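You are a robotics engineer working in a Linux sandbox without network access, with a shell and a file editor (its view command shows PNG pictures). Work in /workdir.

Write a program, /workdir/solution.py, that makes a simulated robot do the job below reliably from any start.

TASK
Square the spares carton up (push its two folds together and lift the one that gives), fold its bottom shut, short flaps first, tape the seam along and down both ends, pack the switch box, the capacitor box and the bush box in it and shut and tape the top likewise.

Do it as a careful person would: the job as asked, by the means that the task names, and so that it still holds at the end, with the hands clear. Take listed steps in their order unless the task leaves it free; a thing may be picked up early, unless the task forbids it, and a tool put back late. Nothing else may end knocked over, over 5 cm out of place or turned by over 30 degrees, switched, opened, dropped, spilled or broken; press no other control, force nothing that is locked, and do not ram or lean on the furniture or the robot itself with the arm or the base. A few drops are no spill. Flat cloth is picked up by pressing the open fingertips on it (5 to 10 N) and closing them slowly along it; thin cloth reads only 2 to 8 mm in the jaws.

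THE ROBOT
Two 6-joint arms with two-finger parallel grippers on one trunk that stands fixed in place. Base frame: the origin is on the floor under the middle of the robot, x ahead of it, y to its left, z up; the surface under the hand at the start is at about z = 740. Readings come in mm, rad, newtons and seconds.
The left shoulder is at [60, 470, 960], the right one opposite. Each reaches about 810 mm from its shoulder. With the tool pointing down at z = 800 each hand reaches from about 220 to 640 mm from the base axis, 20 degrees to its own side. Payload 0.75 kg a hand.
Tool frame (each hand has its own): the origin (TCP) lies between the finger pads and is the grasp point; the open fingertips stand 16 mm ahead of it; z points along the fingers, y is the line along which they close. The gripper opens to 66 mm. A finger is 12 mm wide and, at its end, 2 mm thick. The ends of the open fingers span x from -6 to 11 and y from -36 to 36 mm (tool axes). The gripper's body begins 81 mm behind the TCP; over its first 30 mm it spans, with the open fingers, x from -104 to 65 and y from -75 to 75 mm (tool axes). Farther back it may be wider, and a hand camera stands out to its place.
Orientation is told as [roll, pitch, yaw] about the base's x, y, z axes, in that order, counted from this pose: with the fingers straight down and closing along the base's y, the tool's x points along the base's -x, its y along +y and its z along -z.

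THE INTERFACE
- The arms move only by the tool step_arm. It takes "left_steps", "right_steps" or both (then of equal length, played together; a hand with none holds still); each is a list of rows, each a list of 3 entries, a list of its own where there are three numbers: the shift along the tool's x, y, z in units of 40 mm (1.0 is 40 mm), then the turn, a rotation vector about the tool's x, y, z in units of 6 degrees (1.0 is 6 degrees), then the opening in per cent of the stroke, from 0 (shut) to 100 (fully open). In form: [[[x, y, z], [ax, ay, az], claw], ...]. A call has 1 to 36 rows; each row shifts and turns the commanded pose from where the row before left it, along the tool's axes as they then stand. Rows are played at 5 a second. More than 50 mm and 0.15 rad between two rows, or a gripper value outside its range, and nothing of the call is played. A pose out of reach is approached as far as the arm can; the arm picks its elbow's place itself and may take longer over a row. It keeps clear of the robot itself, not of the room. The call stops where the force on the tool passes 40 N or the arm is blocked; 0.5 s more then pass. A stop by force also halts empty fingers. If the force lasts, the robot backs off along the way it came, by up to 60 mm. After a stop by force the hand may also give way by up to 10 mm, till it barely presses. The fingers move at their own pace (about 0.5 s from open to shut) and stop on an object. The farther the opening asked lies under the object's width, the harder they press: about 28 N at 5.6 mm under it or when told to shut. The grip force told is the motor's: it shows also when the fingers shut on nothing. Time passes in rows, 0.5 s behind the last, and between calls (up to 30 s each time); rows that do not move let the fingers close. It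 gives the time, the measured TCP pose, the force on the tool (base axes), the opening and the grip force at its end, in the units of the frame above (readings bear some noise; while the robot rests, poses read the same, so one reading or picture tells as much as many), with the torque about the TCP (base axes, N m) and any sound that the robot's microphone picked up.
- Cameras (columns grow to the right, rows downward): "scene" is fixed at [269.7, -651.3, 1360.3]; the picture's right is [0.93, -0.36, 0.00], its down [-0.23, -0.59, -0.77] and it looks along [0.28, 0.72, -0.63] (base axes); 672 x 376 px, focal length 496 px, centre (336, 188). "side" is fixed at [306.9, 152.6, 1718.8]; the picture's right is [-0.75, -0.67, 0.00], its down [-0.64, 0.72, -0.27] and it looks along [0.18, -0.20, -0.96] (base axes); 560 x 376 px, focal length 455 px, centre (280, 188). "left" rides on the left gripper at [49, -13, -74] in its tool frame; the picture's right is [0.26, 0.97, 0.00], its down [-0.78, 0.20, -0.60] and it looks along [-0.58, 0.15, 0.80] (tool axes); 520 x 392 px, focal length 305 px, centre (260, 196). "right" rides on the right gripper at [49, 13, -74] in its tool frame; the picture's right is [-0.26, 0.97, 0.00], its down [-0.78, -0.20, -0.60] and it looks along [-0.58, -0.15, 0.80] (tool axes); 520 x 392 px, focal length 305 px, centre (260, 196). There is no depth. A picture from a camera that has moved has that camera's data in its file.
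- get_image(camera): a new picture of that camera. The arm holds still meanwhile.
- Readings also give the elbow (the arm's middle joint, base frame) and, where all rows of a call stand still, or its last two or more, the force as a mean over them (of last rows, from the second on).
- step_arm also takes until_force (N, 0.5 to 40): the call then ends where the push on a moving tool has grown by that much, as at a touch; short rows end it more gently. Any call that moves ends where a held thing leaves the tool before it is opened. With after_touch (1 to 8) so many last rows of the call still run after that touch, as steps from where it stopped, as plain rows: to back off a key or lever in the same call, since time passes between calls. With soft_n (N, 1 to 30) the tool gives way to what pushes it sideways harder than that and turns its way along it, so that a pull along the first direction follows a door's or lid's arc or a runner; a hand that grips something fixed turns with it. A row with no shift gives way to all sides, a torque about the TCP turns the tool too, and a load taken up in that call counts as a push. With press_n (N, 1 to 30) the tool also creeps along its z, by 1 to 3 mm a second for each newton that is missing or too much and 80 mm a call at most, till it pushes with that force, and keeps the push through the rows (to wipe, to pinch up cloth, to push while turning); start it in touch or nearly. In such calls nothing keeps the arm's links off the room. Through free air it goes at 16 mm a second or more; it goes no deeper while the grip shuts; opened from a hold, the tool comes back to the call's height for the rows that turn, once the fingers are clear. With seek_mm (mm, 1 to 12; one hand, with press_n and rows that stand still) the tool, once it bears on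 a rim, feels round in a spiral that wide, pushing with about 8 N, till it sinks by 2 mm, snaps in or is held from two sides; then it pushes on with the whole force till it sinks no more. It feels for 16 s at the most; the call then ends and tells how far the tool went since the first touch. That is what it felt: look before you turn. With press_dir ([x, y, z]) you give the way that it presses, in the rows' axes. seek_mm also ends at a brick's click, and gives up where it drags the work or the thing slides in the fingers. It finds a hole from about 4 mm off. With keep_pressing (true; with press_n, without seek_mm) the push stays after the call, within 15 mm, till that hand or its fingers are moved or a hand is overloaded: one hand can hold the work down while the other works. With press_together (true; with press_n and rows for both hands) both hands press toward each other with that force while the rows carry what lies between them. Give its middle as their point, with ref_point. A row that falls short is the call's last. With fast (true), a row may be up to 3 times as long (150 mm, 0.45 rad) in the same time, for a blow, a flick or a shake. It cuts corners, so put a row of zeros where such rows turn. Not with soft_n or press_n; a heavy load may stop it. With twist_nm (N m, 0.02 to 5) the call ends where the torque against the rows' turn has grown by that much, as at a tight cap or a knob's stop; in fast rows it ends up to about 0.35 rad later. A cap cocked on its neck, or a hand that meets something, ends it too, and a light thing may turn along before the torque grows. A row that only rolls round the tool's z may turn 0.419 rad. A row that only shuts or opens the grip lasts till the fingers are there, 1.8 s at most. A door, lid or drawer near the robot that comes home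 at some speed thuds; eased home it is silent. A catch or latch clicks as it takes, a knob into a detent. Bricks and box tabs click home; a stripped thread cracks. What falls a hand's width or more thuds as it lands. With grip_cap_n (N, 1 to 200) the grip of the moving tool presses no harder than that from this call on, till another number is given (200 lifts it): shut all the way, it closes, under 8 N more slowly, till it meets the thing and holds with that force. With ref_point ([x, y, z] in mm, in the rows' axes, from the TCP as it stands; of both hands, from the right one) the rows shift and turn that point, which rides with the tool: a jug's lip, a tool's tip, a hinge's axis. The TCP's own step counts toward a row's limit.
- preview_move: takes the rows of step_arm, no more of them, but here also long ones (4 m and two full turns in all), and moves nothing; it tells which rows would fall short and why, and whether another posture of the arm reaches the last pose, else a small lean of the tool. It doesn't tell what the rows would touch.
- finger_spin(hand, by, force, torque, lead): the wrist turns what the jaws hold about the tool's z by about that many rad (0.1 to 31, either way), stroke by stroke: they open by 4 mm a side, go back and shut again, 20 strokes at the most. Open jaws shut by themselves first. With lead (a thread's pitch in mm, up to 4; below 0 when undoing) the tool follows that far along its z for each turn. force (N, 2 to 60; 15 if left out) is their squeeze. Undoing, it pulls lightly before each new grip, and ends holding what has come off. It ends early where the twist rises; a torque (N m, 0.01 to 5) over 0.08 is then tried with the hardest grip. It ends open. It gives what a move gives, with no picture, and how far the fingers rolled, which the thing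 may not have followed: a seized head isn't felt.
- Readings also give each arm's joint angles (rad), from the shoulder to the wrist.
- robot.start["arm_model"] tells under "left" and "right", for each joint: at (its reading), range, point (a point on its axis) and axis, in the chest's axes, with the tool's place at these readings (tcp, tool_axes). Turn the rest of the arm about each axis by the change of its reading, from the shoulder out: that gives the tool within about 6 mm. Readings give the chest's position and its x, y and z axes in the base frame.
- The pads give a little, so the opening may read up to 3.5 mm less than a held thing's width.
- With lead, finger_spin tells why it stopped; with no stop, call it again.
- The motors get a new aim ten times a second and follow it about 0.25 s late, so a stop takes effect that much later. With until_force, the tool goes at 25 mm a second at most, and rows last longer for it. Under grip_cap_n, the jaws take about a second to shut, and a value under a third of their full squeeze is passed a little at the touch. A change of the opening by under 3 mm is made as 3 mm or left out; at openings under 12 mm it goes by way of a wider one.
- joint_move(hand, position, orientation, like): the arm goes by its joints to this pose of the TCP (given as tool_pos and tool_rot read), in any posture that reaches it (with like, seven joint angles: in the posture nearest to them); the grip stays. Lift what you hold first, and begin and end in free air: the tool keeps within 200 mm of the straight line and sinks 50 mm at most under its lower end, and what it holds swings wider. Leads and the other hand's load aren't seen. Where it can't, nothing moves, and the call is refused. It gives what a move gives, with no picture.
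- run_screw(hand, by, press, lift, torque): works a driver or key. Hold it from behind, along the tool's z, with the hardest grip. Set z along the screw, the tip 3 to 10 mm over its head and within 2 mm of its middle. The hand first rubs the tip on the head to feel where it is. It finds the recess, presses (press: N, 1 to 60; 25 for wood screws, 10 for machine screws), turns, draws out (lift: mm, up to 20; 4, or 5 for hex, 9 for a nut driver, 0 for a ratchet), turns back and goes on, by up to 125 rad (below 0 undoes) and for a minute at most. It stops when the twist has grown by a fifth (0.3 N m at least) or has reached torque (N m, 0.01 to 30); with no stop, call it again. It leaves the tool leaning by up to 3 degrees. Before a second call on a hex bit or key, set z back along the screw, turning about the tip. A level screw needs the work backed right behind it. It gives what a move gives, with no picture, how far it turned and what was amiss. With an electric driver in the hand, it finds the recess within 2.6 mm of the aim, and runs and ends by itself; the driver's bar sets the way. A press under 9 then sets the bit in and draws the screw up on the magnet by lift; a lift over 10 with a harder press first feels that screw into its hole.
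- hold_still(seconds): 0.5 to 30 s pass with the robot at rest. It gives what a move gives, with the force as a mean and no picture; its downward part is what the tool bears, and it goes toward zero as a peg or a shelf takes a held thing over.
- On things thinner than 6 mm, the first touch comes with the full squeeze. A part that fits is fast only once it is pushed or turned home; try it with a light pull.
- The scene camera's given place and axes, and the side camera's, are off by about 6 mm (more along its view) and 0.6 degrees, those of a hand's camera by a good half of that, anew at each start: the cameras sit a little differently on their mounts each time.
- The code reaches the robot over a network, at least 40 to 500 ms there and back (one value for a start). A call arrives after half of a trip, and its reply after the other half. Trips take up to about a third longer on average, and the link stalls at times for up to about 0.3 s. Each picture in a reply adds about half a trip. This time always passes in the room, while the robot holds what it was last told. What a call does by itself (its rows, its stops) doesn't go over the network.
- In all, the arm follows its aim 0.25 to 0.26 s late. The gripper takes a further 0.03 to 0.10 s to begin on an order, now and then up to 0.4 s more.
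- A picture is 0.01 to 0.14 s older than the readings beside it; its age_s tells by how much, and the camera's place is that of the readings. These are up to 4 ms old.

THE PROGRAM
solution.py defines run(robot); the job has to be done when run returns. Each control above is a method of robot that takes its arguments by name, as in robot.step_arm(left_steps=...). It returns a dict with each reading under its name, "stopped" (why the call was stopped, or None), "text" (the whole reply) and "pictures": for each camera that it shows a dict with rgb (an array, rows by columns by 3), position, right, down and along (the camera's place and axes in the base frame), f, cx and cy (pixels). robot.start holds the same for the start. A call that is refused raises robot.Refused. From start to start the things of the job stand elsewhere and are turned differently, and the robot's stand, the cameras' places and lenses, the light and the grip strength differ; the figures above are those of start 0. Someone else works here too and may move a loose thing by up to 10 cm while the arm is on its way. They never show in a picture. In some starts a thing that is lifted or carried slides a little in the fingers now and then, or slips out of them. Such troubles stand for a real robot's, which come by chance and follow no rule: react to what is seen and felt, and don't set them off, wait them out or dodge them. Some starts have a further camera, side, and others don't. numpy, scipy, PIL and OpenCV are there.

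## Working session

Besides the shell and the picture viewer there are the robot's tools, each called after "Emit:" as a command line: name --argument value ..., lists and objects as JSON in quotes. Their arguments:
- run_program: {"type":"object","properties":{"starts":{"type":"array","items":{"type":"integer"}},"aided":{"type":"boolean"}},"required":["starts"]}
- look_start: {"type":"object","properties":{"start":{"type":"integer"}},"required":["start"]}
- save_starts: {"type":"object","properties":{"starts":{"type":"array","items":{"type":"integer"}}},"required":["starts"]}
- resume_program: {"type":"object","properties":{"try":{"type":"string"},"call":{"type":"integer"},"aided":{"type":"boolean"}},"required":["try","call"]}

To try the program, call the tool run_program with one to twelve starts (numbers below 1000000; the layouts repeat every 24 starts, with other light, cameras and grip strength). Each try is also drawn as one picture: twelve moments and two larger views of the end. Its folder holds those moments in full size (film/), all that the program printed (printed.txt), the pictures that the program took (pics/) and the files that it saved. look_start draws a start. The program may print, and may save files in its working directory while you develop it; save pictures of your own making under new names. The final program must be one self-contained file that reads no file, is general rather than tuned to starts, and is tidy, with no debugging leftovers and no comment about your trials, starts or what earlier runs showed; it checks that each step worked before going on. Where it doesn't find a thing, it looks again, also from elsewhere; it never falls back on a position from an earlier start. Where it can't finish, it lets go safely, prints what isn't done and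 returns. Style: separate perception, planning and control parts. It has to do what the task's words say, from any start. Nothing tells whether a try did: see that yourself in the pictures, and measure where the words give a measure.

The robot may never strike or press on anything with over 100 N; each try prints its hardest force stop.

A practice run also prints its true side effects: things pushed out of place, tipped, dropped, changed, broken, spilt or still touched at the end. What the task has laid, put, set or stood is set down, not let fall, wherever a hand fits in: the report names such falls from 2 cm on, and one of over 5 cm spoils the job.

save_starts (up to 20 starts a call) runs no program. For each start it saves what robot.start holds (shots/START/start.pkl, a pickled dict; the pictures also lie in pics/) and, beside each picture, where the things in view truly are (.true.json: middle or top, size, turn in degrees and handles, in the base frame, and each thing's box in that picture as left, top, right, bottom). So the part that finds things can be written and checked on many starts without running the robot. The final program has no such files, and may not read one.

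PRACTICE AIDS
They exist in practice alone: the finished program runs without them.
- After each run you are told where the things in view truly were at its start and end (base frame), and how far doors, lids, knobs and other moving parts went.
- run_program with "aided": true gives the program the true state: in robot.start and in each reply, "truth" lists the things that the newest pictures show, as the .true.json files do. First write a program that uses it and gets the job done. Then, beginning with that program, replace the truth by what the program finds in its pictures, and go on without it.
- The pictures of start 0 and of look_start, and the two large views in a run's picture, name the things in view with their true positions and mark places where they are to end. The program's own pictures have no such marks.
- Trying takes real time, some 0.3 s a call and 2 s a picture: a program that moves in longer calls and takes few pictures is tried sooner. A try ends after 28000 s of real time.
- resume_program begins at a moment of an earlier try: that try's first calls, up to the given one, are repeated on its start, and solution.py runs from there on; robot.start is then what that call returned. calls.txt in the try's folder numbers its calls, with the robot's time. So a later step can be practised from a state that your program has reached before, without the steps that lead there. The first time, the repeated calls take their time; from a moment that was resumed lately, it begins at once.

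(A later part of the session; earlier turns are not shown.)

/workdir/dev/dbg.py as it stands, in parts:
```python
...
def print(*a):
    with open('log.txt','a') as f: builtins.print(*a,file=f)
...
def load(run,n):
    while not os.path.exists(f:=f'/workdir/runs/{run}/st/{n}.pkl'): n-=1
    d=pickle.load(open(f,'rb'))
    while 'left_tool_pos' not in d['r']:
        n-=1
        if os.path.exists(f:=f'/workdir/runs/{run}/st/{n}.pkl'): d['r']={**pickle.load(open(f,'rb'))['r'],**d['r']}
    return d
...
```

Emit:
run_program --starts '[9,6,7,19,1,11]' --aided true

```text
start 9: the program ran to its end; ended at 96 s after 64 calls; force stops 0; side effects: none; picture: runs/072_start9/film.png
truly, at the start (base frame, mm): spares carton middle [405.0, 38.0, 742.0], turned -68.0 degrees; switch box middle [543.0, 274.0, 762.0], turned -97.0 degrees; spares carton inside top [366.0, 22.0, 818.0], turned -68.0 degrees; capacitor box middle [376.0, 304.0, 761.0], turned -104.0 degrees; bush box middle [459.0, 289.0, 759.0], turned -100.0 degrees; spares carton left bottom flap middle [315.0, 39.0, 748.0], turned to 0.0 degrees (shut 90.0, open 0.0); spares carton front bottom flap middle [325.0, 5.0, 742.0], turned to 0.0 degrees (shut 90.0, open 0.0); spares tray middle [459.0, 289.0, 746.0], turned -100.0 degrees; spares carton left wall middle [392.0, 71.0, 748.0], turned to 2.0 degrees (shut 90.0, open 0.0); spares carton back bottom flap middle [382.0, -133.0, 751.0], turned to 0.0 degrees (shut 90.0, open 0.0); spares carton back wall middle [462.0, -101.0, 751.0], turned to 178.0 degrees (shut 90.0, open 0.0); spares carton right bottom flap middle [399.0, -164.0, 744.0], turned to -0.0 degrees (shut 90.0, open 0.0); spares carton left top flap middle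 [468.0, 102.0, 748.0], turned to 0.0 degrees (shut 90.0, open 0.0); spares carton front top flap middle [485.0, 71.0, 742.0], turned to 0.0 degrees (shut 90.0, open 0.0); spares carton right wall middle [475.0, -133.0, 744.0], turned to 2.0 degrees (shut 90.0, open 0.0); spares carton back top flap middle [542.0, -68.0, 751.0], turned to 0.0 degrees (shut 90.0, open 0.0)
truly, at the end (base frame, mm): spares carton middle [449.0, -79.0, 742.0], turned -89.0 degrees; switch box middle [543.0, 274.0, 762.0], turned -97.0 degrees; spares carton inside top [407.0, -80.0, 818.0], turned -89.0 degrees; capacitor box middle [376.0, 304.0, 761.0], turned -104.0 degrees; bush box middle [459.0, 289.0, 759.0], turned -100.0 degrees; spares carton back bottom flap middle [366.0, -206.0, 828.0], turned to 0.0 degrees (shut 90.0, open 0.0); spares carton back wall middle [452.0, -204.0, 828.0], turned to 146.6 degrees (shut 90.0, open 0.0); spares carton right bottom flap middle [371.0, -254.0, 783.0], turned to 0.0 degrees (shut 90.0, open 0.0); spares carton back top flap middle [539.0, -202.0, 828.0], turned to 0.0 degrees (shut 90.0, open 0.0); spares carton right wall middle [454.0, -253.0, 783.0], turned to 33.4 degrees (shut 90.0, open 0.0); spares carton left wall middle [448.0, -30.0, 787.0], turned to 33.4 degrees (shut 90.0, open 0.0); spares carton left bottom flap middle [366.0, -32.0, 787.0], turned to 0.0 degrees (shut 90.0, open 0.0); spares carton right top flap middle [536.0, -250.0, 783.0], turned to 0.1 degrees (shut 90.0, open 0.0); spares carton left top flap middle [531.0, -28.0, 787.0], turned to 0.0 degrees (shut 90.0, open 0.0); red tape gun middle [458.0, -353.0, 769.0], turned -5.0 degrees; spares carton front bottom flap middle [363.0, -81.0, 742.0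], turned to 0.2 degrees (shut 90.0, open 0.0)
truly, parts that move: spares carton left bottom flap turns from 90 (shut) to 0 (open) degrees: 0 at the start, 0 to 0 on the way, 0 at the end; spares carton front bottom flap turns from 90 (shut) to 0 (open) degrees: 0 at the start, 0 to 0.2 on the way, 0.2 at the end; spares carton left wall turns from 90 (shut) to 0 (open) degrees: 2 at the start, 2 to 84.5 on the way, 33.4 at the end; spares carton back bottom flap turns from 90 (shut) to 0 (open) degrees: 0 at the start, 0 to 0 on the way, 0 at the end; spares carton back wall turns from 90 (shut) to 0 (open) degrees: 178 at the start, 95.5 to 178 on the way, 146.6 at the end; spares carton right bottom flap turns from 90 (shut) to 0 (open) degrees: -0 at the start, -0 to -0 on the way, 0 at the end; spares carton left top flap turns from 90 (shut) to 0 (open) degrees: 0 at the start, 0 to 0 on the way, 0 at the end; spares carton front top flap turns from 90 (shut) to 0 (open) degrees: 0 at the start, 0 to 0.1 on the way, 0.1 at the end

start 6: the program ran to its end; ended at 103 s after 64 calls; force stops 0; side effects: none; picture: runs/072_start6/film.png
truly, at the start (base frame, mm): spares carton middle [471.0, 52.0, 742.0], turned -89.0 degrees; switch box middle [567.0, 272.0, 762.0], turned -79.0 degrees; spares carton inside top [429.0, 51.0, 818.0], turned -89.0 degrees; capacitor box middle [398.0, 249.0, 761.0], turned -86.0 degrees; bush box middle [483.0, 260.0, 759.0], turned -82.0 degrees; spares carton back bottom flap middle [387.0, -99.0, 751.0], turned to 0.0 degrees (shut 90.0, open 0.0); spares carton front bottom flap middle [384.0, 51.0, 742.0], turned to 0.0 degrees (shut 90.0, open 0.0); spares carton left bottom flap middle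 [388.0, 86.0, 748.0], turned to 0.0 degrees (shut 90.0, open 0.0); spares carton back wall middle [473.0, -98.0, 751.0], turned to 178.0 degrees (shut 90.0, open 0.0); spares carton left wall middle [470.0, 87.0, 748.0], turned to 2.0 degrees (shut 90.0, open 0.0); spares tray middle [483.0, 260.0, 746.0], turned -82.0 degrees; spares carton back top flap middle [559.0, -97.0, 751.0], turned to 0.0 degrees (shut 90.0, open 0.0); spares carton front top flap middle [557.0, 53.0, 742.0], turned to 0.0 degrees (shut 90.0, open 0.0); spares carton left top flap middle [553.0, 88.0, 748.0], turned to 0.0 degrees (shut 90.0, open 0.0); red tape gun middle [436.0, -309.0, 769.0], turned 13.0 degrees
truly, at the end (base frame, mm): spares carton middle [452.0, -82.0, 742.0], turned -89.0 degrees; switch box middle [567.0, 272.0, 762.0], turned -79.0 degrees; spares carton inside top [410.0, -82.0, 818.0], turned -89.0 degrees; capacitor box middle [398.0, 250.0, 761.0], turned -86.0 degrees; bush box middle [483.0, 261.0, 759.0], turned -82.0 degrees; spares carton back bottom flap middle [367.0, -190.0, 851.0], turned to 0.0 degrees (shut 90.0, open 0.0); spares carton left bottom flap middle [369.0, -25.0, 798.0], turned to 0.0 degrees (shut 90.0, open 0.0); spares carton right bottom flap middle [371.0, -247.0, 795.0], turned to 0.0 degrees (shut 90.0, open 0.0); spares carton back wall middle [453.0, -189.0, 851.0], turned to 135.6 degrees (shut 90.0, open 0.0); spares carton front bottom flap middle [365.0, -83.0, 742.0], turned to 0.4 degrees (shut 90.0, open 0.0); spares carton left wall middle [451.0, -24.0, 798.0], turned to 44.4 degrees (shut 90.0, open 0.0); spares carton right wall middle [454.0, -247.0, 795.0], turned to 44.4 degrees (shut 90.0, open 0.0); red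 tape gun middle [440.0, -317.0, 769.0], turned 8.0 degrees; spares carton back top flap middle [539.0, -188.0, 851.0], turned to 0.0 degrees (shut 90.0, open 0.0); spares carton left top flap middle [534.0, -23.0, 798.0], turned to 0.0 degrees (shut 90.0, open 0.0); spares carton right top flap middle [536.0, -246.0, 795.0], turned to 0.1 degrees (shut 90.0, open 0.0)
truly, parts that move: spares carton back bottom flap turns from 90 (shut) to 0 (open) degrees: 0 at the start, 0 to 0 on the way, 0 at the end; spares carton front bottom flap turns from 90 (shut) to 0 (open) degrees: 0 at the start, 0 to 0.4 on the way, 0.4 at the end; spares carton left bottom flap turns from 90 (shut) to 0 (open) degrees: 0 at the start, 0 to 0 on the way, 0 at the end; spares carton back wall turns from 90 (shut) to 0 (open) degrees: 178 at the start, 94.7 to 178 on the way, 135.6 at the end; spares carton left wall turns from 90 (shut) to 0 (open) degrees: 2 at the start, 2 to 85.4 on the way, 44.4 at the end; spares carton back top flap turns from 90 (shut) to 0 (open) degrees: 0 at the start, 0 to 0 on the way, 0 at the end; spares carton front top flap turns from 90 (shut) to 0 (open) degrees: 0 at the start, 0 to 0.3 on the way, 0.3 at the end; spares carton left top flap turns from 90 (shut) to 0 (open) degrees: 0 at the start, 0 to 0 on the way, 0 at the end

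start 7: the program ran to its end; ended at 117 s after 64 calls; force stops 0; side effects: none; picture: runs/072_start7/film.png
truly, at the start (base frame, mm): spares carton middle [437.0, 4.0, 742.0], turned -108.0 degrees; switch box middle [544.0, 264.0, 762.0], turned -98.0 degrees; spares carton inside top [396.0, 16.0, 818.0], turned -108.0 degrees; capacitor box middle [377.0, 298.0, 761.0], turned -105.0 degrees; bush box middle [460.0, 281.0, 759.0], turned -102.0 degrees; spares carton front bottom flap middle [354.0, 30.0, 742.0], turned to 0.0 degrees (shut 90.0, open 0.0); spares carton back bottom flap middle [308.0, -113.0, 751.0], turned to 0.0 degrees (shut 90.0, open 0.0); spares carton left bottom flap middle [369.0, 62.0, 748.0], turned to 0.0 degrees (shut 90.0, open 0.0); spares carton back wall middle [391.0, -139.0, 751.0], turned to 178.0 degrees (shut 90.0, open 0.0); spares carton left wall middle [447.0, 37.0, 748.0], turned to 2.0 degrees (shut 90.0, open 0.0); spares carton front top flap middle [519.0, -23.0, 742.0], turned to 0.0 degrees (shut 90.0, open 0.0); spares carton left top flap middle [526.0, 12.0, 748.0], turned to 0.0 degrees (shut 90.0, open 0.0); spares carton back top flap middle [473.0, -166.0, 751.0], turned to 0.0 degrees (shut 90.0, open 0.0); spares tray middle [460.0, 281.0, 746.0], turned -102.0 degrees; red tape gun middle [445.0, -343.0, 769.0], turned 3.0 degrees
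truly, at the end (base frame, mm): spares carton middle [461.0, -84.0, 742.0], turned -89.0 degrees; switch box middle [544.0, 264.0, 762.0], turned -98.0 degrees; spares carton inside top [419.0, -85.0, 818.0], turned -89.0 degrees; capacitor box middle [377.0, 298.0, 761.0], turned -105.0 degrees; bush box middle [460.0, 281.0, 759.0], turned -102.0 degrees; spares carton back bottom flap middle [376.0, -209.0, 830.0], turned to 0.0 degrees (shut 90.0, open 0.0); spares carton back wall middle [462.0, -208.0, 830.0], turned to 145.6 degrees (shut 90.0, open 0.0); spares carton right bottom flap middle [380.0, -258.0, 784.0], turned to 0.0 degrees (shut 90.0, open 0.0); spares carton back top flap middle [548.0, -207.0, 830.0], turned to 0.0 degrees (shut 90.0, open 0.0); spares carton left bottom flap middle [378.0, -36.0, 788.0], turned to 0.0 degrees (shut 90.0, open 0.0); spares carton right top flap middle [545.0, -256.0, 784.0], turned to 0.1 degrees (shut 90.0, open 0.0); red tape gun middle [445.0, -343.0, 769.0], turned 3.0 degrees; spares carton left wall middle [460.0, -35.0, 788.0], turned to 34.4 degrees (shut 90.0, open 0.0); spares carton front bottom flap middle [375.0, -85.0, 742.0], turned to 0.5 degrees (shut 90.0, open 0.0); spares carton left top flap middle [543.0, -34.0, 788.0], turned to -0.0 degrees (shut 90.0, open 0.0); spares carton front top flap middle [547.0, -83.0, 742.0], turned to 0.4 degrees (shut 90.0, open 0.0)
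truly, parts that move: spares carton front bottom flap turns from 90 (shut) to 0 (open) degrees: 0 at the start, 0 to 0.5 on the way, 0.5 at the end; spares carton back bottom flap turns from 90 (shut) to 0 (open) degrees: 0 at the start, 0 to 0 on the way, 0 at the end; spares carton left bottom flap turns from 90 (shut) to 0 (open) degrees: 0 at the start, 0 to 0 on the way, 0 at the end; spares carton back wall turns from 90 (shut) to 0 (open) degrees: 178 at the start, 95.6 to 178 on the way, 145.6 at the end; spares carton left wall turns from 90 (shut) to 0 (open) degrees: 2 at the start, 2 to 84.4 on the way, 34.4 at the end; spares carton front top flap turns from 90 (shut) to 0 (open) degrees: 0 at the start, 0 to 0.4 on the way, 0.4 at the end; spares carton left top flap turns from 90 (shut) to 0 (open) degrees: 0 at the start, 0 to 0 on the way, -0 at the end; spares carton back top flap turns from 90 (shut) to 0 (open) degrees: 0 at the start, 0 to 0 on the way, 0 at the end

start 19: the program ran to its end; ended at 104 s after 64 calls; force stops 0; side effects: none; picture: runs/072_start19/film.png
truly, at the start (base frame, mm): spares carton middle [432.0, 49.0, 742.0], turned -113.0 degrees; switch box middle [539.0, 296.0, 762.0], turned -83.0 degrees; spares carton inside top [393.0, 66.0, 818.0], turned -113.0 degrees; capacitor box middle [369.0, 286.0, 761.0], turned -90.0 degrees; bush box middle [454.0, 291.0, 759.0], turned -87.0 degrees; spares carton back bottom flap middle [293.0, -55.0, 751.0], turned to 0.0 degrees (shut 90.0, open 0.0); spares carton back wall middle [373.0, -89.0, 751.0], turned to 178.0 degrees (shut 90.0, open 0.0); spares carton right wall middle [359.0, -121.0, 744.0], turned to 2.0 degrees (shut 90.0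, open 0.0); spares carton front bottom flap middle [352.0, 83.0, 742.0], turned to 0.0 degrees (shut 90.0, open 0.0); spares tray middle [454.0, 291.0, 746.0], turned -87.0 degrees; spares carton left bottom flap middle [370.0, 114.0, 748.0], turned to 0.0 degrees (shut 90.0, open 0.0); spares carton left wall middle [445.0, 82.0, 748.0], turned to 2.0 degrees (shut 90.0, open 0.0); spares carton back top flap middle [452.0, -122.0, 751.0], turned to 0.0 degrees (shut 90.0, open 0.0); spares carton right top flap middle [435.0, -153.0, 744.0], turned to -0.0 degrees (shut 90.0, open 0.0); spares carton front top flap middle [511.0, 15.0, 742.0], turned to 0.0 degrees (shut 90.0, open 0.0); spares carton left top flap middle [521.0, 49.0, 748.0], turned to 0.0 degrees (shut 90.0, open 0.0)
truly, at the end (base frame, mm): spares carton middle [467.0, -84.0, 742.0], turned -89.0 degrees; switch box middle [539.0, 296.0, 762.0], turned -83.0 degrees; spares carton inside top [425.0, -85.0, 818.0], turned -89.0 degrees; capacitor box middle [369.0, 286.0, 761.0], turned -90.0 degrees; bush box middle [454.0, 291.0, 759.0], turned -87.0 degrees; spares carton back bottom flap middle [383.0, -210.0, 830.0], turned to 0.0 degrees (shut 90.0, open 0.0); spares carton left bottom flap middle [383.0, -37.0, 787.0], turned to 0.0 degrees (shut 90.0, open 0.0); spares carton right bottom flap middle [389.0, -259.0, 784.0], turned to 0.1 degrees (shut 90.0, open 0.0); spares carton back wall middle [470.0, -208.0, 830.0], turned to 145.8 degrees (shut 90.0, open 0.0); spares carton front bottom flap middle [380.0, -86.0, 742.0], turned to 0.5 degrees (shut 90.0, open 0.0); spares carton left wall middle [465.0, -35.0, 787.0], turned to 34.2 degrees (shut 90.0, open 0.0); spares carton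 right wall middle [471.0, -257.0, 784.0], turned to 34.2 degrees (shut 90.0, open 0.0); red tape gun middle [434.0, -372.0, 769.0], turned -13.0 degrees; spares carton back top flap middle [556.0, -206.0, 830.0], turned to 0.0 degrees (shut 90.0, open 0.0); spares carton left top flap middle [548.0, -33.0, 787.0], turned to 0.0 degrees (shut 90.0, open 0.0); spares carton right top flap middle [553.0, -255.0, 784.0], turned to 0.1 degrees (shut 90.0, open 0.0)
truly, parts that move: spares carton back bottom flap turns from 90 (shut) to 0 (open) degrees: 0 at the start, 0 to 0 on the way, 0 at the end; spares carton back wall turns from 90 (shut) to 0 (open) degrees: 178 at the start, 94.5 to 178 on the way, 145.8 at the end; spares carton right wall turns from 90 (shut) to 0 (open) degrees: 2 at the start, 2 to 85.5 on the way, 34.2 at the end; spares carton front bottom flap turns from 90 (shut) to 0 (open) degrees: 0 at the start, 0 to 0.5 on the way, 0.5 at the end; spares carton left bottom flap turns from 90 (shut) to 0 (open) degrees: 0 at the start, 0 to 0 on the way, 0 at the end; spares carton left wall turns from 90 (shut) to 0 (open) degrees: 2 at the start, 2 to 85.5 on the way, 34.2 at the end; spares carton back top flap turns from 90 (shut) to 0 (open) degrees: 0 at the start, 0 to 0 on the way, 0 at the end; spares carton right top flap turns from 90 (shut) to 0 (open) degrees: -0 at the start, -0 to 0.1 on the way, 0.1 at the end

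start 1: the program ran to its end; ended at 130 s after 64 calls; force stops 0; side effects: none; picture: runs/072_start1/film.png
truly, at the start (base frame, mm): spares carton middle [402.0, 4.0, 742.0], turned -81.0 degrees; switch box middle [524.0, 292.0, 762.0], turned -69.0 degrees; spares carton inside top [360.0, -3.0, 818.0], turned -81.0 degrees; capacitor box middle [361.0, 242.0, 761.0], turned -76.0 degrees; bush box middle [442.0, 267.0, 759.0], turned -73.0 degrees; spares tray middle [442.0, 267.0, 746.0], turned -73.0 degrees; spares carton front bottom flap middle [316.0, -10.0, 742.0], turned to 0.0 degrees (shut 90.0, open 0.0); spares carton left bottom flap middle [315.0, 26.0, 748.0], turned to 0.0 degrees (shut 90.0, open 0.0); spares carton left wall middle [396.0, 39.0, 748.0], turned to 2.0 degrees (shut 90.0, open 0.0); spares carton back bottom flap middle [340.0, -158.0, 751.0], turned to 0.0 degrees (shut 90.0, open 0.0); spares carton back wall middle [425.0, -144.0, 751.0], turned to 178.0 degrees (shut 90.0, open 0.0); spares carton left top flap middle [478.0, 52.0, 748.0], turned to 0.0 degrees (shut 90.0, open 0.0); spares carton front top flap middle [487.0, 17.0, 742.0], turned to 0.0 degrees (shut 90.0, open 0.0); spares carton back top flap middle [511.0, -131.0, 751.0], turned to 0.0 degrees (shut 90.0, open 0.0); spares carton right top flap middle [512.0, -166.0, 744.0], turned to -0.0 degrees (shut 90.0, open 0.0); red tape gun middle [435.0, -321.0, 769.0], turned 13.0 degrees
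truly, at the end (base frame, mm): spares carton middle [454.0, -88.0, 742.0], turned -89.0 degrees; switch box middle [524.0, 292.0, 762.0], turned -69.0 degrees; spares carton inside top [412.0, -88.0, 818.0], turned -89.0 degrees; capacitor box middle [361.0, 242.0, 761.0], turned -76.0 degrees; bush box middle [442.0, 267.0, 759.0], turned -73.0 degrees; spares carton back bottom flap middle [369.0, -201.0, 845.0], turned to 0.0 degrees (shut 90.0, open 0.0); spares carton right bottom flap middle [374.0, -256.0, 792.0], turned to 0.0 degrees (shut 90.0, open 0.0); spares carton back wall middle [455.0, -200.0, 845.0], turned to 138.7 degrees (shut 90.0, open 0.0); spares carton left bottom flap middle [371.0, -34.0, 795.0], turned to 0.0 degrees (shut 90.0, open 0.0); spares carton right wall middle [456.0, -255.0, 792.0], turned to 41.3 degrees (shut 90.0, open 0.0); red tape gun middle [438.0, -329.0, 769.0], turned 9.0 degrees; spares carton left wall middle [453.0, -33.0, 795.0], turned to 41.3 degrees (shut 90.0, open 0.0); spares carton back top flap middle [542.0, -199.0, 845.0], turned to 0.0 degrees (shut 90.0, open 0.0); spares carton right top flap middle [539.0, -254.0, 792.0], turned to 0.0 degrees (shut 90.0, open 0.0); spares carton front bottom flap middle [368.0, -89.0, 742.0], turned to 0.7 degrees (shut 90.0, open 0.0); spares carton left top flap middle [536.0, -32.0, 795.0], turned to 0.0 degrees (shut 90.0, open 0.0)
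truly, parts that move: spares carton front bottom flap turns from 90 (shut) to 0 (open) degrees: 0 at the start, 0 to 0.7 on the way, 0.7 at the end; spares carton left bottom flap turns from 90 (shut) to 0 (open) degrees: 0 at the start, 0 to 0 on the way, 0 at the end; spares carton left wall turns from 90 (shut) to 0 (open) degrees: 2 at the start, 2 to 84.1 on the way, 41.3 at the end; spares carton back bottom flap turns from 90 (shut) to 0 (open) degrees: 0 at the start, 0 to 0 on the way, 0 at the end; spares carton back wall turns from 90 (shut) to 0 (open) degrees: 178 at the start, 95.9 to 178 on the way, 138.7 at the end; spares carton left top flap turns from 90 (shut) to 0 (open) degrees: 0 at the start, 0 to 0 on the way, 0 at the end; spares carton front top flap turns from 90 (shut) to 0 (open) degrees: 0 at the start, 0 to 0.1 on the way, 0.1 at the end; spares carton back top flap turns from 90 (shut) to 0 (open) degrees: 0 at the start, 0 to 0 on the way, 0 at the end

start 11: the program ran to its end; ended at 251 s after 153 calls; force stops 0; side effects: none; picture: runs/072_start11/film.png
truly, at the start (base frame, mm): spares carton middle [437.0, -16.0, 742.0], turned -78.0 degrees; switch box middle [514.0, 233.0, 762.0], turned -84.0 degrees; spares carton inside top [395.0, -24.0, 818.0], turned -78.0 degrees; capacitor box middle [344.0, 226.0, 761.0], turned -91.0 degrees; bush box middle [429.0, 230.0, 759.0], turned -88.0 degrees; spares tray middle [429.0, 230.0, 746.0], turned -88.0 degrees; spares carton left bottom flap middle [349.0, 2.0, 748.0], turned to 0.0 degrees (shut 90.0, open 0.0); spares carton front bottom flap middle [352.0, -33.0, 742.0], turned to 0.0 degrees (shut 90.0, open 0.0); spares carton left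 wall middle [429.0, 19.0, 748.0], turned to 2.0 degrees (shut 90.0, open 0.0); spares carton back bottom flap middle [383.0, -180.0, 751.0], turned to 0.0 degrees (shut 90.0, open 0.0); spares carton left top flap middle [510.0, 35.0, 748.0], turned to 0.0 degrees (shut 90.0, open 0.0); spares carton right bottom flap middle [394.0, -214.0, 744.0], turned to -0.0 degrees (shut 90.0, open 0.0); spares carton back wall middle [467.0, -163.0, 751.0], turned to 178.0 degrees (shut 90.0, open 0.0); spares carton front top flap middle [521.0, 2.0, 742.0], turned to 0.0 degrees (shut 90.0, open 0.0); spares carton back top flap middle [552.0, -145.0, 751.0], turned to 0.0 degrees (shut 90.0, open 0.0); spares carton right top flap middle [555.0, -180.0, 744.0], turned to -0.0 degrees (shut 90.0, open 0.0)
truly, at the end (base frame, mm): switch box middle [530.0, 215.0, 762.0], turned -86.0 degrees; spares carton inside top [365.0, 38.0, 818.0], turned -89.0 degrees; capacitor box middle [360.0, 232.0, 761.0], turned -91.0 degrees; bush box middle [446.0, 218.0, 759.0], turned -88.0 degrees; spares carton left bottom flap middle [325.0, 73.0, 748.0], turned to 0.1 degrees (shut 90.0, open 0.0); spares carton front bottom flap middle [321.0, 38.0, 742.0], turned to 0.1 degrees (shut 90.0, open 0.0); red tape gun middle [459.0, -328.0, 769.0], turned -12.0 degrees; spares carton left wall middle [407.0, 74.0, 748.0], turned to 2.0 degrees (shut 90.0, open 0.0); spares carton right top flap middle [491.0, -145.0, 744.0], turned to -0.0 degrees (shut 90.0, open 0.0); spares carton back top flap middle [495.0, -110.0, 751.0], turned to 0.1 degrees (shut 90.0, open 0.0); spares carton right wall middle [409.0, -146.0, 744.0], turned to 2.0 degrees (shut 90.0, open 0.0); spares carton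 back bottom flap middle [322.0, -112.0, 751.0], turned to 0.1 degrees (shut 90.0, open 0.0); spares carton back wall middle [409.0, -111.0, 751.0], turned to 178.0 degrees (shut 90.0, open 0.0); spares carton left top flap middle [489.0, 75.0, 748.0], turned to 0.0 degrees (shut 90.0, open 0.0); spares carton front top flap middle [494.0, 40.0, 742.0], turned to 0.2 degrees (shut 90.0, open 0.0); spares tray middle [445.0, 214.0, 746.0], turned -90.0 degrees
truly, parts that move: spares carton left bottom flap turns from 90 (shut) to 0 (open) degrees: 0 at the start, 0 to 0.1 on the way, 0.1 at the end; spares carton front bottom flap turns from 90 (shut) to 0 (open) degrees: 0 at the start, 0 to 0.1 on the way, 0.1 at the end; spares carton left wall turns from 90 (shut) to 0 (open) degrees: 2 at the start, 2 to 2.1 on the way, 2 at the end; spares carton back bottom flap turns from 90 (shut) to 0 (open) degrees: 0 at the start, 0 to 0.1 on the way, 0.1 at the end; spares carton left top flap turns from 90 (shut) to 0 (open) degrees: 0 at the start, 0 to 0 on the way, 0 at the end; spares carton right bottom flap turns from 90 (shut) to 0 (open) degrees: -0 at the start, -0 to -0 on the way, -0 at the end; spares carton back wall turns from 90 (shut) to 0 (open) degrees: 178 at the start, 177.9 to 178 on the way, 178 at the end; spares carton front top flap turns from 90 (shut) to 0 (open) degrees: 0 at the start, 0 to 0.2 on the way, 0.2 at the end
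```

```bash
cd /workdir; tail -22 runs/072_start9/log.txt | cut -c1-200;  echo; grep -v '^#[0-9] \|^#[12][0-9] ' runs/072_start11/log.txt | cut -c1-120 | head -70; grep -h 'GUN\|BOX\|FLAT\|CAL' runs/072_*/log.txt
```

```text
#53 74s |l [402 159 756] e[2 3 -1] F[0 10 2] |r [412 -223 755] e[-1 3 -2] F[0 -11 3] || [409 -36 739] y8 w[98 6 21] a2 B[- 0 0 0] T[0 0 0 0]
#54 77s |l [403 161 756] e[3 2 1] F[2 10 0] |r [411 -220 791] e[-2 1 -3] F[-5 -14 2] || [408 -36 759] y7 w[98 7 20] a2 B[- 0 0 0] T[0 0 0 0]
span 374
#55 79s |l [402 161 756] e[3 2 1] F[2 19 5] |r [410 -217 792] e[-3 4 -2] F[-2 -20 4] || [407 -34 760] y5 w[99 5 12] a16 B[- 0 0 0] T[0 0 0 0]
#56 81s |l [402 158 757] e[3 -1 2] F[2 14 0] |r [408 -204 829] e[-5 11 1] F[0 -13 4] || [406 -28 781] y4 w[100 5 6] a32 B[- 0 0 0] T[0 0 0 0]
span 360
#57 86s |l [460 44 758] e[7 12 -3] F[-5 13 1] |r [459 -211 901] e[6 -8 3] F[-5 -10 8] || [459 -87 822] y-0 w[100 0 0] a84 B[0 0 0 0] T[0 0 0 0]
#59 94s |r [456 -326 933] e[3 1 -3] F[1 0 -1] |l [452 68 848] e[-1 0 -3] F[4 -3 -2] || [456 -151 782] y3 w[100 4 6] a33 B[- 0 0 0] T[0 0 0 0]
#60 96s |l [423 119 994] e[0 0 -2] F[0 1 -4] |r [389 -222 1007] e[2 1 -2] F[1 0 0] || [455 -151 782] y-1 w[100 -1 -6] a33 B[0 0 0 0] T[- 0 0 0]
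FAILED Traceback (most recent call last):
  File "/workdir/dev/job.py", line 88, in go
    work_through(S,W); print('DONE',f"t{b.r['t']:.0f}")
    ~~~~~~~~~~~~^^^^^
  File "/workdir/src/p9b_run.py", line 67, in work_through
    scene.look()
    ~~~~~~~~~~^^
  File "/workdir/dev/job.py", line 49, in look
    print('SEE',said(c),'closed'*c.closed,'TAPED'*s.taped,f'L{c.likeness:.2f}',e)
                                          ~~~~~~~^~~~~~~~
TypeError: can't multiply sequence by non-int of type 'numpy.bool'

CPU 21 MB 302

CAL gauge [-2.3  5.1  0. ] 0.3
FLAT [450 -84] 12.3 0.86
GUN [589 -400] -10.8 0.34 err [3 1]
BOX switch box [508 239 779] 96 0.42 err [-2 0 -1] 0
BOX capacitor box [339 226 777] 89 0.46 err [-1 -4 -1] 0
BOX bush box [424 234 773] 92 0.46 err [-1 -1 -1] 0
STEP draw the flat carton near from call 31 t42
draw the flat carton near
#32 62s |l [425 37 827] e[2 -2 1] F[0 0 1] |r [478 -204 826] e[1 3 0] F[-3 -2 1] || [449 -83 741] y12 w[98 21 1] a2 B[0 
#33 63s |l [424 39 797] e[0 0 1] F[0 1 1] |r [480 -205 796] e[2 2 0] F[1 1 1] || [449 -83 741] y12 w[98 21 1] a2 B[0 0 0
#38 66s |l [424 39 789] e[1 0 1] F[1 -2 2] |r [479 -205 787] e[2 3 -1] F[0 0 2] || [450 -87 735] y12 w[98 21 1] a2 B[0 0
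#39 68s |l [421 42 764] e[-2 3 -4] F[-3 3 10] |r [476 -207 766] e[-1 0 -2] F[-2 -3 17] || [451 -87 735] y12 w[98 21 0] a
#40 71s |l [399 95 763] e[-1 1 -5] F[2 -3 3] |r [408 -166 766] e[8 -8 -2] F[5 -1 6] || [407 -43 735] y1 w[100 1 0] a2 B[
#41 73s |l [399 97 814] e[-1 3 -2] F[0 1 -2] |r [400 -156 814] e[0 2 -2] F[0 0 -2] || [405 -41 735] y0 w[100 0 0] a2 B[0
#42 75s |l [289 135 945] e[0 1 -1] F[3 -2 0] |r [213 -214 945] e[0 0 -2] F[2 2 1] || [405 -41 735] y0 w[100 0 0] a2 B[0 
SEE flat [406 -39] 0.3 0.89
STEP open the carton from call 46 t75
open the carton
#47 80s |l [405 164 815] e[0 1 -1] F[-4 1 0] |r [410 -239 817] e[3 2 -1] F[-3 -1 0] || [405 -49 732] y0 w[100 0 0] a2 B[
#52 83s |l [406 164 766] e[1 1 9] F[-5 7 22] |r [408 -240 755] e[1 -1 -3] F[1 -2 5] || [405 -38 746] y0 w[100 0 0] a2 B[
#53 86s |l [411 147 768] e[6 -6 12] F[0 8 12] |r [409 -229 756] e[2 1 -2] F[-2 -11 2] || [404 -37 746] y0 w[100 1 0] a2 
#54 89s |l [402 143 765] e[-3 -13 10] F[2 6 8] |r [404 -216 793] e[-3 10 -1] F[-3 -7 1] || [401 -14 777] y0 w[100 0 0] a
span 350
  cut short: the fingers lost the folds
#55 91s |l [400 140 765] e[-2 -2 0] F[1 -1 -3] |r [405 -211 792] e[2 5 -1] F[-1 -1 1] || [403 -18 760] y2 w[100 3 0] a2 
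#56 95s |l [399 148 945] e[-1 1 -2] F[0 0 -2] |r [405 -210 972] e[0 2 -3] F[0 -1 -2] || [403 -18 760] y2 w[100 3 0] a2 B
#57 97s |l [291 67 994] e[-1 -1 -2] F[4 -4 0] |r [509 -232 1007] e[2 1 -2] F[-5 -3 -2] || [404 -27 741] y6 w[99 3 15] a2
SEE flat [404 -29] 2.1 0.89
STEP open the carton from call 61 t97
open the carton
#62 101s |l [398 174 815] e[1 1 -1] F[-3 2 0] |r [414 -227 814] e[2 3 -3] F[0 0 2] || [408 -39 732] y8 w[97 6 24] a2 B[-
#67 104s |l [396 174 759] e[-1 3 2] F[-5 4 12] |r [413 -228 756] e[2 1 -2] F[1 -1 3] || [404 -39 732] y2 w[100 3 0] a2 B
#68 107s |l [400 165 759] e[2 2 3] F[-3 14 8] |r [413 -223 756] e[2 -3 -1] F[1 -12 4] || [404 -42 732] y1 w[100 2 0] a2 
#69 110s |l [404 166 760] e[6 0 5] F[-1 12 9] |r [410 -220 790] e[-1 -4 -4] F[-5 -17 2] || [403 -43 750] y1 w[100 1 0] a
span 377
#70 112s |l [404 166 760] e[7 1 5] F[2 20 8] |r [410 -219 790] e[-1 -4 -4] F[-4 -25 2] || [403 -43 750] y0 w[100 1 0] a2
#71 114s |l [405 165 761] e[7 0 6] F[0 19 12] |r [410 -214 824] e[0 -5 -4] F[0 -21 2] || [403 -28 780] y1 w[100 1 0] a2 
span 376
#72 115s |l [405 166 761] e[8 0 6] F[2 21 12] |r [410 -214 824] e[-1 -5 -4] F[0 -24 2] || [403 -28 780] y1 w[100 1 0] a2
span 376
#73 117s |l [405 165 761] e[8 0 6] F[1 20 11] |r [411 -214 824] e[0 -7 -4] F[-4 -26 5] || [403 -28 780] y1 w[100 1 0] a2
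span 378
#74 118s |l [404 165 762] e[7 -2 8] F[1 22 15] |r [411 -212 826] e[0 -6 -2] F[-2 -26 5] || [403 -28 780] y0 w[100 1 -1] 
span 376
#75 121s |l [404 165 762] e[7 -2 8] F[3 22 14] |r [410 -214 825] e[-1 -4 -3] F[5 -21 3] || [402 -28 781] y1 w[100 1 0] a
span 373
#76 122s |l [404 164 764] e[7 0 8] F[0 21 7] |r [410 -214 825] e[-1 -5 -3] F[-2 -25 5] || [402 -28 780] y1 w[100 1 1] a2
span 375
#77 127s |l [402 163 765] e[5 0 8] F[-2 11 8] |r [411 -220 756] e[0 0 -2] F[1 -8 1] || [403 -29 747] y1 w[100 2 0] a2 B[
  cut short: the folds did not give
#78 128s |l [404 162 766] e[2 -1 2] F[2 -1 -1] |r [412 -220 756] e[1 0 -1] F[-3 -2 5] || [401 -29 746] y1 w[100 2 0] a2 
#79 133s |l [403 169 947] e[-1 3 -3] F[0 0 -3] |r [413 -225 937] e[1 -1 -4] F[0 0 -2] || [401 -40 732] y1 w[100 1 0] a2 
#80 135s |l [292 68 994] e[-1 0 -2] F[4 -4 0] |r [507 -230 1007] e[1 2 -1] F[-6 -3 -2] || [402 -28 741] y5 w[99 1 15] a2
SEE flat [402 -29] 0.9 0.88
STEP open the carton from call 84 t135
open the carton
#85 139s |l [398 174 815] e[-1 1 -1] F[-3 2 1] |r [407 -230 817] e[2 1 -1] F[1 0 0] || [405 -40 732] y7 w[97 5 24] a2 B[
#90 142s |l [398 174 759] e[0 1 2] F[-2 3 12] |r [406 -229 757] e[0 0 0] F[0 0 3] || [405 -40 732] y7 w[97 5 24] a2 B[- 
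#91 145s |l [402 164 759] e[3 1 3] F[-1 10 6] |r [405 -224 756] e[0 -4 -2] F[-4 -13 5] || [406 -43 732] y7 w[97 5 24] a2
#92 148s |l [403 166 760] e[4 0 5] F[0 11 7] |r [404 -220 790] e[-1 -5 -4] F[-4 -17 2] || [406 -43 750] y7 w[97 7 24] a2
span 378
#93 150s |l [404 165 760] e[5 0 5] F[2 20 11] |r [404 -220 790] e[-1 -5 -4] F[-3 -25 2] || [406 -43 750] y6 w[97 7 24] a
#94 152s |l [404 166 760] e[5 0 5] F[-1 17 12] |r [404 -214 825] e[-1 -5 -3] F[-2 -22 2] || [405 -42 769] y6 w[97 9 22] 
span 376
#95 153s |l [405 166 760] e[6 0 5] F[3 21 12] |r [404 -213 826] e[-1 -4 -2] F[-1 -24 3] || [405 -42 769] y6 w[97 9 22] a
span 375
#96 155s |l [405 166 760] e[6 0 5] F[2 20 14] |r [404 -213 826] e[0 -7 -2] F[-4 -26 3] || [406 -42 769] y6 w[97 9 22] a2
span 378
#97 156s |l [405 165 761] e[6 -2 7] F[3 21 14] |r [404 -212 826] e[-1 -7 -2] F[-3 -27 6] || [406 -41 768] y6 w[97 9 23] 
span 377
CAL gauge [-0.1  5.9  0. ] 0.6
FLAT [414 -64] 9.6 0.84
GUN [588 -329] 13.9 0.29 err [2 1]
BOX switch box [520 300 780] 113 0.44 err [0 1 0] 2
BOX capacitor box [358 248 778] 104 0.43 err [0 1 0] -1
BOX bush box [438 273 773] 107 0.48 err [0 0 -1] 0
CAL gauge [-2.3  5.1  0. ] 0.3
FLAT [450 -84] 12.3 0.86
GUN [589 -400] -10.8 0.34 err [3 1]
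BOX switch box [508 239 779] 96 0.42 err [-2 0 -1] 0
BOX capacitor box [339 226 777] 89 0.46 err [-1 -4 -1] 0
BOX bush box [424 234 773] 92 0.46 err [-1 -1 -1] 0
CAL gauge [-7.9 -1.2  0. ] -0.4
FLAT [395 -21] -23.4 0.87
GUN [551 -454] -12.9 0.31 err [2 2]
BOX switch box [532 295 780] 97 0.46 err [-1 1 0] 1
BOX capacitor box [363 285 778] 89 0.31 err [0 0 0] 0
BOX bush box [447 290 773] 91 0.48 err [-1 1 -1] -1
CAL gauge [0.7 4.  0. ] 0.5
FLAT [473 -19] 1.5 0.89
GUN [585 -333] 7.2 0.26 err [-3 -12]
BOX switch box [564 272 779] 99 0.32 err [-1 -5 -1] -2
BOX capacitor box [396 250 777] 96 0.34 err [0 -2 -1] 1
BOX bush box [480 262 773] 98 0.46 err [-1 -2 -1] -1
CAL gauge [-7.4 -1.3  0. ] 0.0
FLAT [406 -69] -18.0 0.82
GUN [579 -388] 2.8 0.35 err [-2 -1]
BOX switch box [536 262 779] 82 0.48 err [0 -1 -1] 0
BOX capacitor box [368 297 778] 75 0.48 err [-1 0 0] 0
BOX bush box [452 279 773] 80 0.45 err [0 -1 -1] 2
CAL gauge [ 5.4 -5.4  0. ] -0.4
FLAT [439 -37] 21.6 0.85
GUN [595 -423] -5.8 0.29 err [-2 -1]
BOX switch box [545 263 780] 88 0.42 err [-5 -5 0] 5
BOX capacitor box [384 298 778] 76 0.45 err [0 -1 0] 0
BOX bush box [467 282 773] 80 0.47 err [0 -2 -1] 0
```

```bash
cd /workdir; cat src/p5_carton.py
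```

```text
Panel = namedtuple("Panel", "name corner across out")


class Carton:
    """The opened carton, lying with its working end toward the robot or standing with that end up.

    u runs along the seam, to the left at yaw 0, and v across it, away from the robot. `shear` is the angle between
    long and short walls. `flaps` are the working end's (left, right, far, near), 0 straight and 90 shut.
    `closed` tells that the other end is shut.
    """

    HALF_LONG, HALF_SHORT, HALF_HEIGHT = 111.5, 76.5, 48.0
    SHORT_FLAP, LONG_FLAP, SHORT_DROP = 75.0, 75.0, 4.0

    def __init__(self, x, y, yaw, lying, closed, shear=90.0, flaps=(0, 0, 0, 0), likeness=1.0):
        self.x, self.y, self.yaw, self.lying, self.closed = x, y, yaw, lying, closed
        self.shear, self.flaps, self.likeness = shear, tuple(flaps), likeness
        self.place = vec(x, y, TABLE)
        self.u, self.v = vec(-sin(yaw), cos(yaw), 0), vec(cos(yaw), sin(yaw), 0)
        self.end, upright = (-self.v, Z) if lying else (Z, self.v)
        self.across = upright * sin(shear) - self.u * cos(shear)
        if lying:
            self.centre = self.place + 2 * Z + self.HALF_SHORT * self.across
        else:
            self.centre = self.place + self.standing_height(closed) * Z
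        self.top = self.centre + self.HALF_HEIGHT * self.end

    @classmethod
    def standing_height(cls, closed):
        return cls.HALF_HEIGHT + (2 if closed else cls.LONG_FLAP + 0.5)

    def but(self, **changes):
        names = ("x", "y", "yaw", "lying", "closed", "shear", "flaps", "likeness")
        return Carton(**{name: getattr(self, name) for name in names} | changes)

    @cached_property
    def panels(self):
        """Walls and flaps, each with a corner and its two sides from there."""
        long, short = self.HALF_LONG * self.u, self.HALF_SHORT * self.across
        panels = []
        for i, (offset, half) in enumerate(((long, short), (-long, short), (short, long), (-short, long))):
            middle, inward = self.centre + offset, unit(np.cross(half, self.end))
            inward *= -np.sign(inward @ offset)
            drop, length = (self.SHORT_DROP, self.SHORT_FLAP) if i < 2 else (0, self.LONG_FLAP)
            rise, inset = (self.HALF_HEIGHT - drop) * self.end, half - 4 * unit(half)
            panels.append(Panel(("wall", i), middle - half - rise, 2 * half, 2 * rise))
            for name, sense, angle in (("flap", 1, self.flaps[i]), ("foot", -1, 90 * self.closed)):
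                panels.append(Panel((name, i), middle - inset + sense * rise, 2 * inset,
                                    length * (sense * cos(angle) * self.end + sin(angle) * inward)))
        return panels

    def blocks(self):
        return [Block(corner + (across + out) / 2, axes(np.cross(across, out), x=across),
                      vec(np.linalg.norm(across) / 2, np.linalg.norm(out) / 2, 1.5))
                for _, corner, across, out in self.panels]

    def offset(self, x, y, yaw):
        """How far its corners are at most from where they would be in that pose."""
        return np.hypot(self.x - x, self.y - y) + 135 * abs(np.radians(self.yaw - yaw))

    def holds(self, box):
        return (np.abs([self.u, self.v] @ (box.top - self.place)) < (110, 75)).all() and box.top[2] < self.top[2]

    @property
    def sealed(self):
        return min(self.flaps) == 90

    @cached_property
    def wires(self):
        """Points on the edges, their directions there, and the faces that may hide them."""
        segments = []
        for (part, i), corner, across, out in self.panels:
            sides = [(corner, out), (corner + across, out)]
            if part == "wall":
                segments += [(corner, across), (corner + out, across)] + sides * (i < 2)
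            elif part == "flap" and self.sealed:
                segments += sides * (i >= 2)
            elif part == "flap" or not self.closed:
                segments += [(corner + out, across)] + sides
        return *outline(np.array(segments), 12), np.array([panel[1:] for panel in self.panels])

    def edges(self, eye):
        points, tangents, faces = self.wires
        return points, tangents, unhidden(points, eye, faces)

    def free_flaps(self):
        """Those that can be seen and can move."""
        return () if self.lying or self.sealed else (2, 3) if max(self.flaps[2:]) > 30 else (2, 3, 0, 1)

    def fitted(self, views, slacks, flaps=()):
        def made(values):
            return self.but(x=values[0], y=values[1], yaw=values[2], shear=values[3], flaps=values[4:])

        doubts = [10, 10, 5, 0 if self.closed or self.sealed else 4] + [6 * (i in flaps) for i in range(4)]
        return fitted(made, vec(self.x, self.y, self.yaw, self.shear, *self.flaps), doubts, views, slacks)

    def with_best_flap(self, i, views):
        """A flap that the pictures don't show is left as it was expected."""
        options = [self.but(flaps=self.flaps[:i] + (angle,) + self.flaps[i + 1:]) for angle in range(-75, 90, 6)]
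        best = max(options, key=lambda option: merit(option, views))
        return best if merit(best, views) > merit(self, views) + 4 else self

    @staticmethod
    def find(views, guesses, flaps=True):
        """The carton that the pictures show, about as in one of the guesses but maybe shifted and turned."""
        rough = list(guesses)
        for guess in guesses:
            turned = [guess.but(yaw=guess.yaw + yaw) for yaw in range(-30, 31, 6)]
            rough += [carton.but(x=carton.x + x, y=carton.y + y) for carton, (x, y, _) in placings(turned, views, 125, 7, 2)]
        carton = max((carton.fitted(views, (7, 5, 3.5, 2.5)) for carton in rough), key=lambda found: merit(found, views))
        free = carton.free_flaps() if flaps else ()
        for i in free:
            carton = carton.with_best_flap(i, views)
        carton = carton.fitted(views, (4, 3, 2, 2), free)
        return carton.but(likeness=likeness(carton, views))

    def bare_spots(self, views):
        """How many spots along the seam and down both ends are seen to lack tape, which is redder than the card."""
        spots = [(self.top + along * self.u + 2 * Z, Z) for along in range(-100, 101, 20)]
        spots += [(self.top + side * 113 * self.u - depth * Z, side * self.u) for side in (1, -1) for depth in (12, 28)]
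        bare = 0
        for spot, normal in spots:
            points, contrasts = spot + np.outer((-14, -8, 8, 14, -44, -36, 36, 44), self.v), []
            for view in views:
                if unit(view.place - spot) @ normal > 0.3 and view.shows(points).all():
                    columns, rows = np.round(view.project(points)).astype(int).T
                    red, _, blue = cv2.blur(view.rgb, (3, 3))[rows, columns].T + 8.0
                    contrasts.append(np.median(np.log(red / blue)[:4]) - np.median(np.log(red / blue)[4:]))
            bare += bool(contrasts) and max(contrasts) < 0.2
        return bare
```

```bash
cd /workdir; cat > /tmp/t2.py <<'E'
import json,glob,numpy as np
for s in range(24):
    T={}
    for f in glob.glob(f'/workdir/shots/{s}/**/*.true.json',recursive=True):
        d=json.load(open(f)); d=d if isinstance(d,list) else d.get('things',d)
        for t in d: T[t['name']]=t
    if s==0: print(T.keys(), T.get('spares tray'))
    t=T.get('spares tray'); g=T.get('red tape gun'); c=T['spares carton']
    o=f'{s:2d} '
    a=np.radians(c['yaw']); m=np.array(c['centre'][:2])+75*np.array([np.cos(a),np.sin(a)]); o+=f'flat {m.round()} {c["yaw"]+90:4.0f} '
    if t:
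        a=np.radians(t['yaw']+90); cx,cy=t['centre'][:2]; hw=min(t['size'][:2])/2
        e=[cy-hw/np.cos(a)+(x-cx)*np.tan(a) for x in (360,440,530)]; o+=f'tray {cx:.0f},{cy:.0f} {np.degrees(a):4.0f} edge {np.round(e)} '
    if g:
        a=np.radians(g['yaw']); R=np.array([[np.cos(a),-np.sin(a)],[np.sin(a),np.cos(a)]]); o+=f' roll {(g["centre"][:2]+R@[36,9.5]).round()} roller {(g["centre"][:2]+R@[141,-50.5]).round()} yaw {g["yaw"]:.0f}'
    print(o)
E
python3 /tmp/t2.py
```

```text
dict_keys(['spares carton', 'switch box', 'spares carton inside', 'capacitor box', 'bush box', 'spares carton back wall', 'spares carton back bottom flap', 'spares carton right wall', 'spares carton right bottom flap', 'spares carton front bottom flap', 'spares carton left wall', 'spares carton left bottom flap', 'spares carton back top flap', 'spares carton right top flap', 'spares tray', 'spares carton front top flap']) {'name': 'spares tray', 'centre': [498.0, 269.0, 746.0], 'size': [130.0, 270.0, 12.0], 'yaw': -81.0, 'tilt': 0, 'foot_top_z': [740.0, 752.0], 'box': [93, 0, 241, 229]}
 0 flat [387. -79.]  -11 tray 498,269    9 edge [181. 194. 208.] 
 1 flat [414. -70.]    9 tray 442,267   17 edge [174. 198. 226.]  roll [ 468. -304.] roller [ 584. -338.] yaw 13
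 2 flat [438. -49.]   -8 
 3 flat [500. -41.]    5 tray 490,267   -8 edge [220. 208. 196.]  roll [ 487. -322.] roller [ 598. -370.] yaw 6Traceback (most recent call last):
  File "/tmp/t2.py", line 8, in <module>
    t=T.get('spares tray'); g=T.get('red tape gun'); c=T['spares carton']
                                                       ~^^^^^^^^^^^^^^^^^
KeyError: 'spares carton'
```

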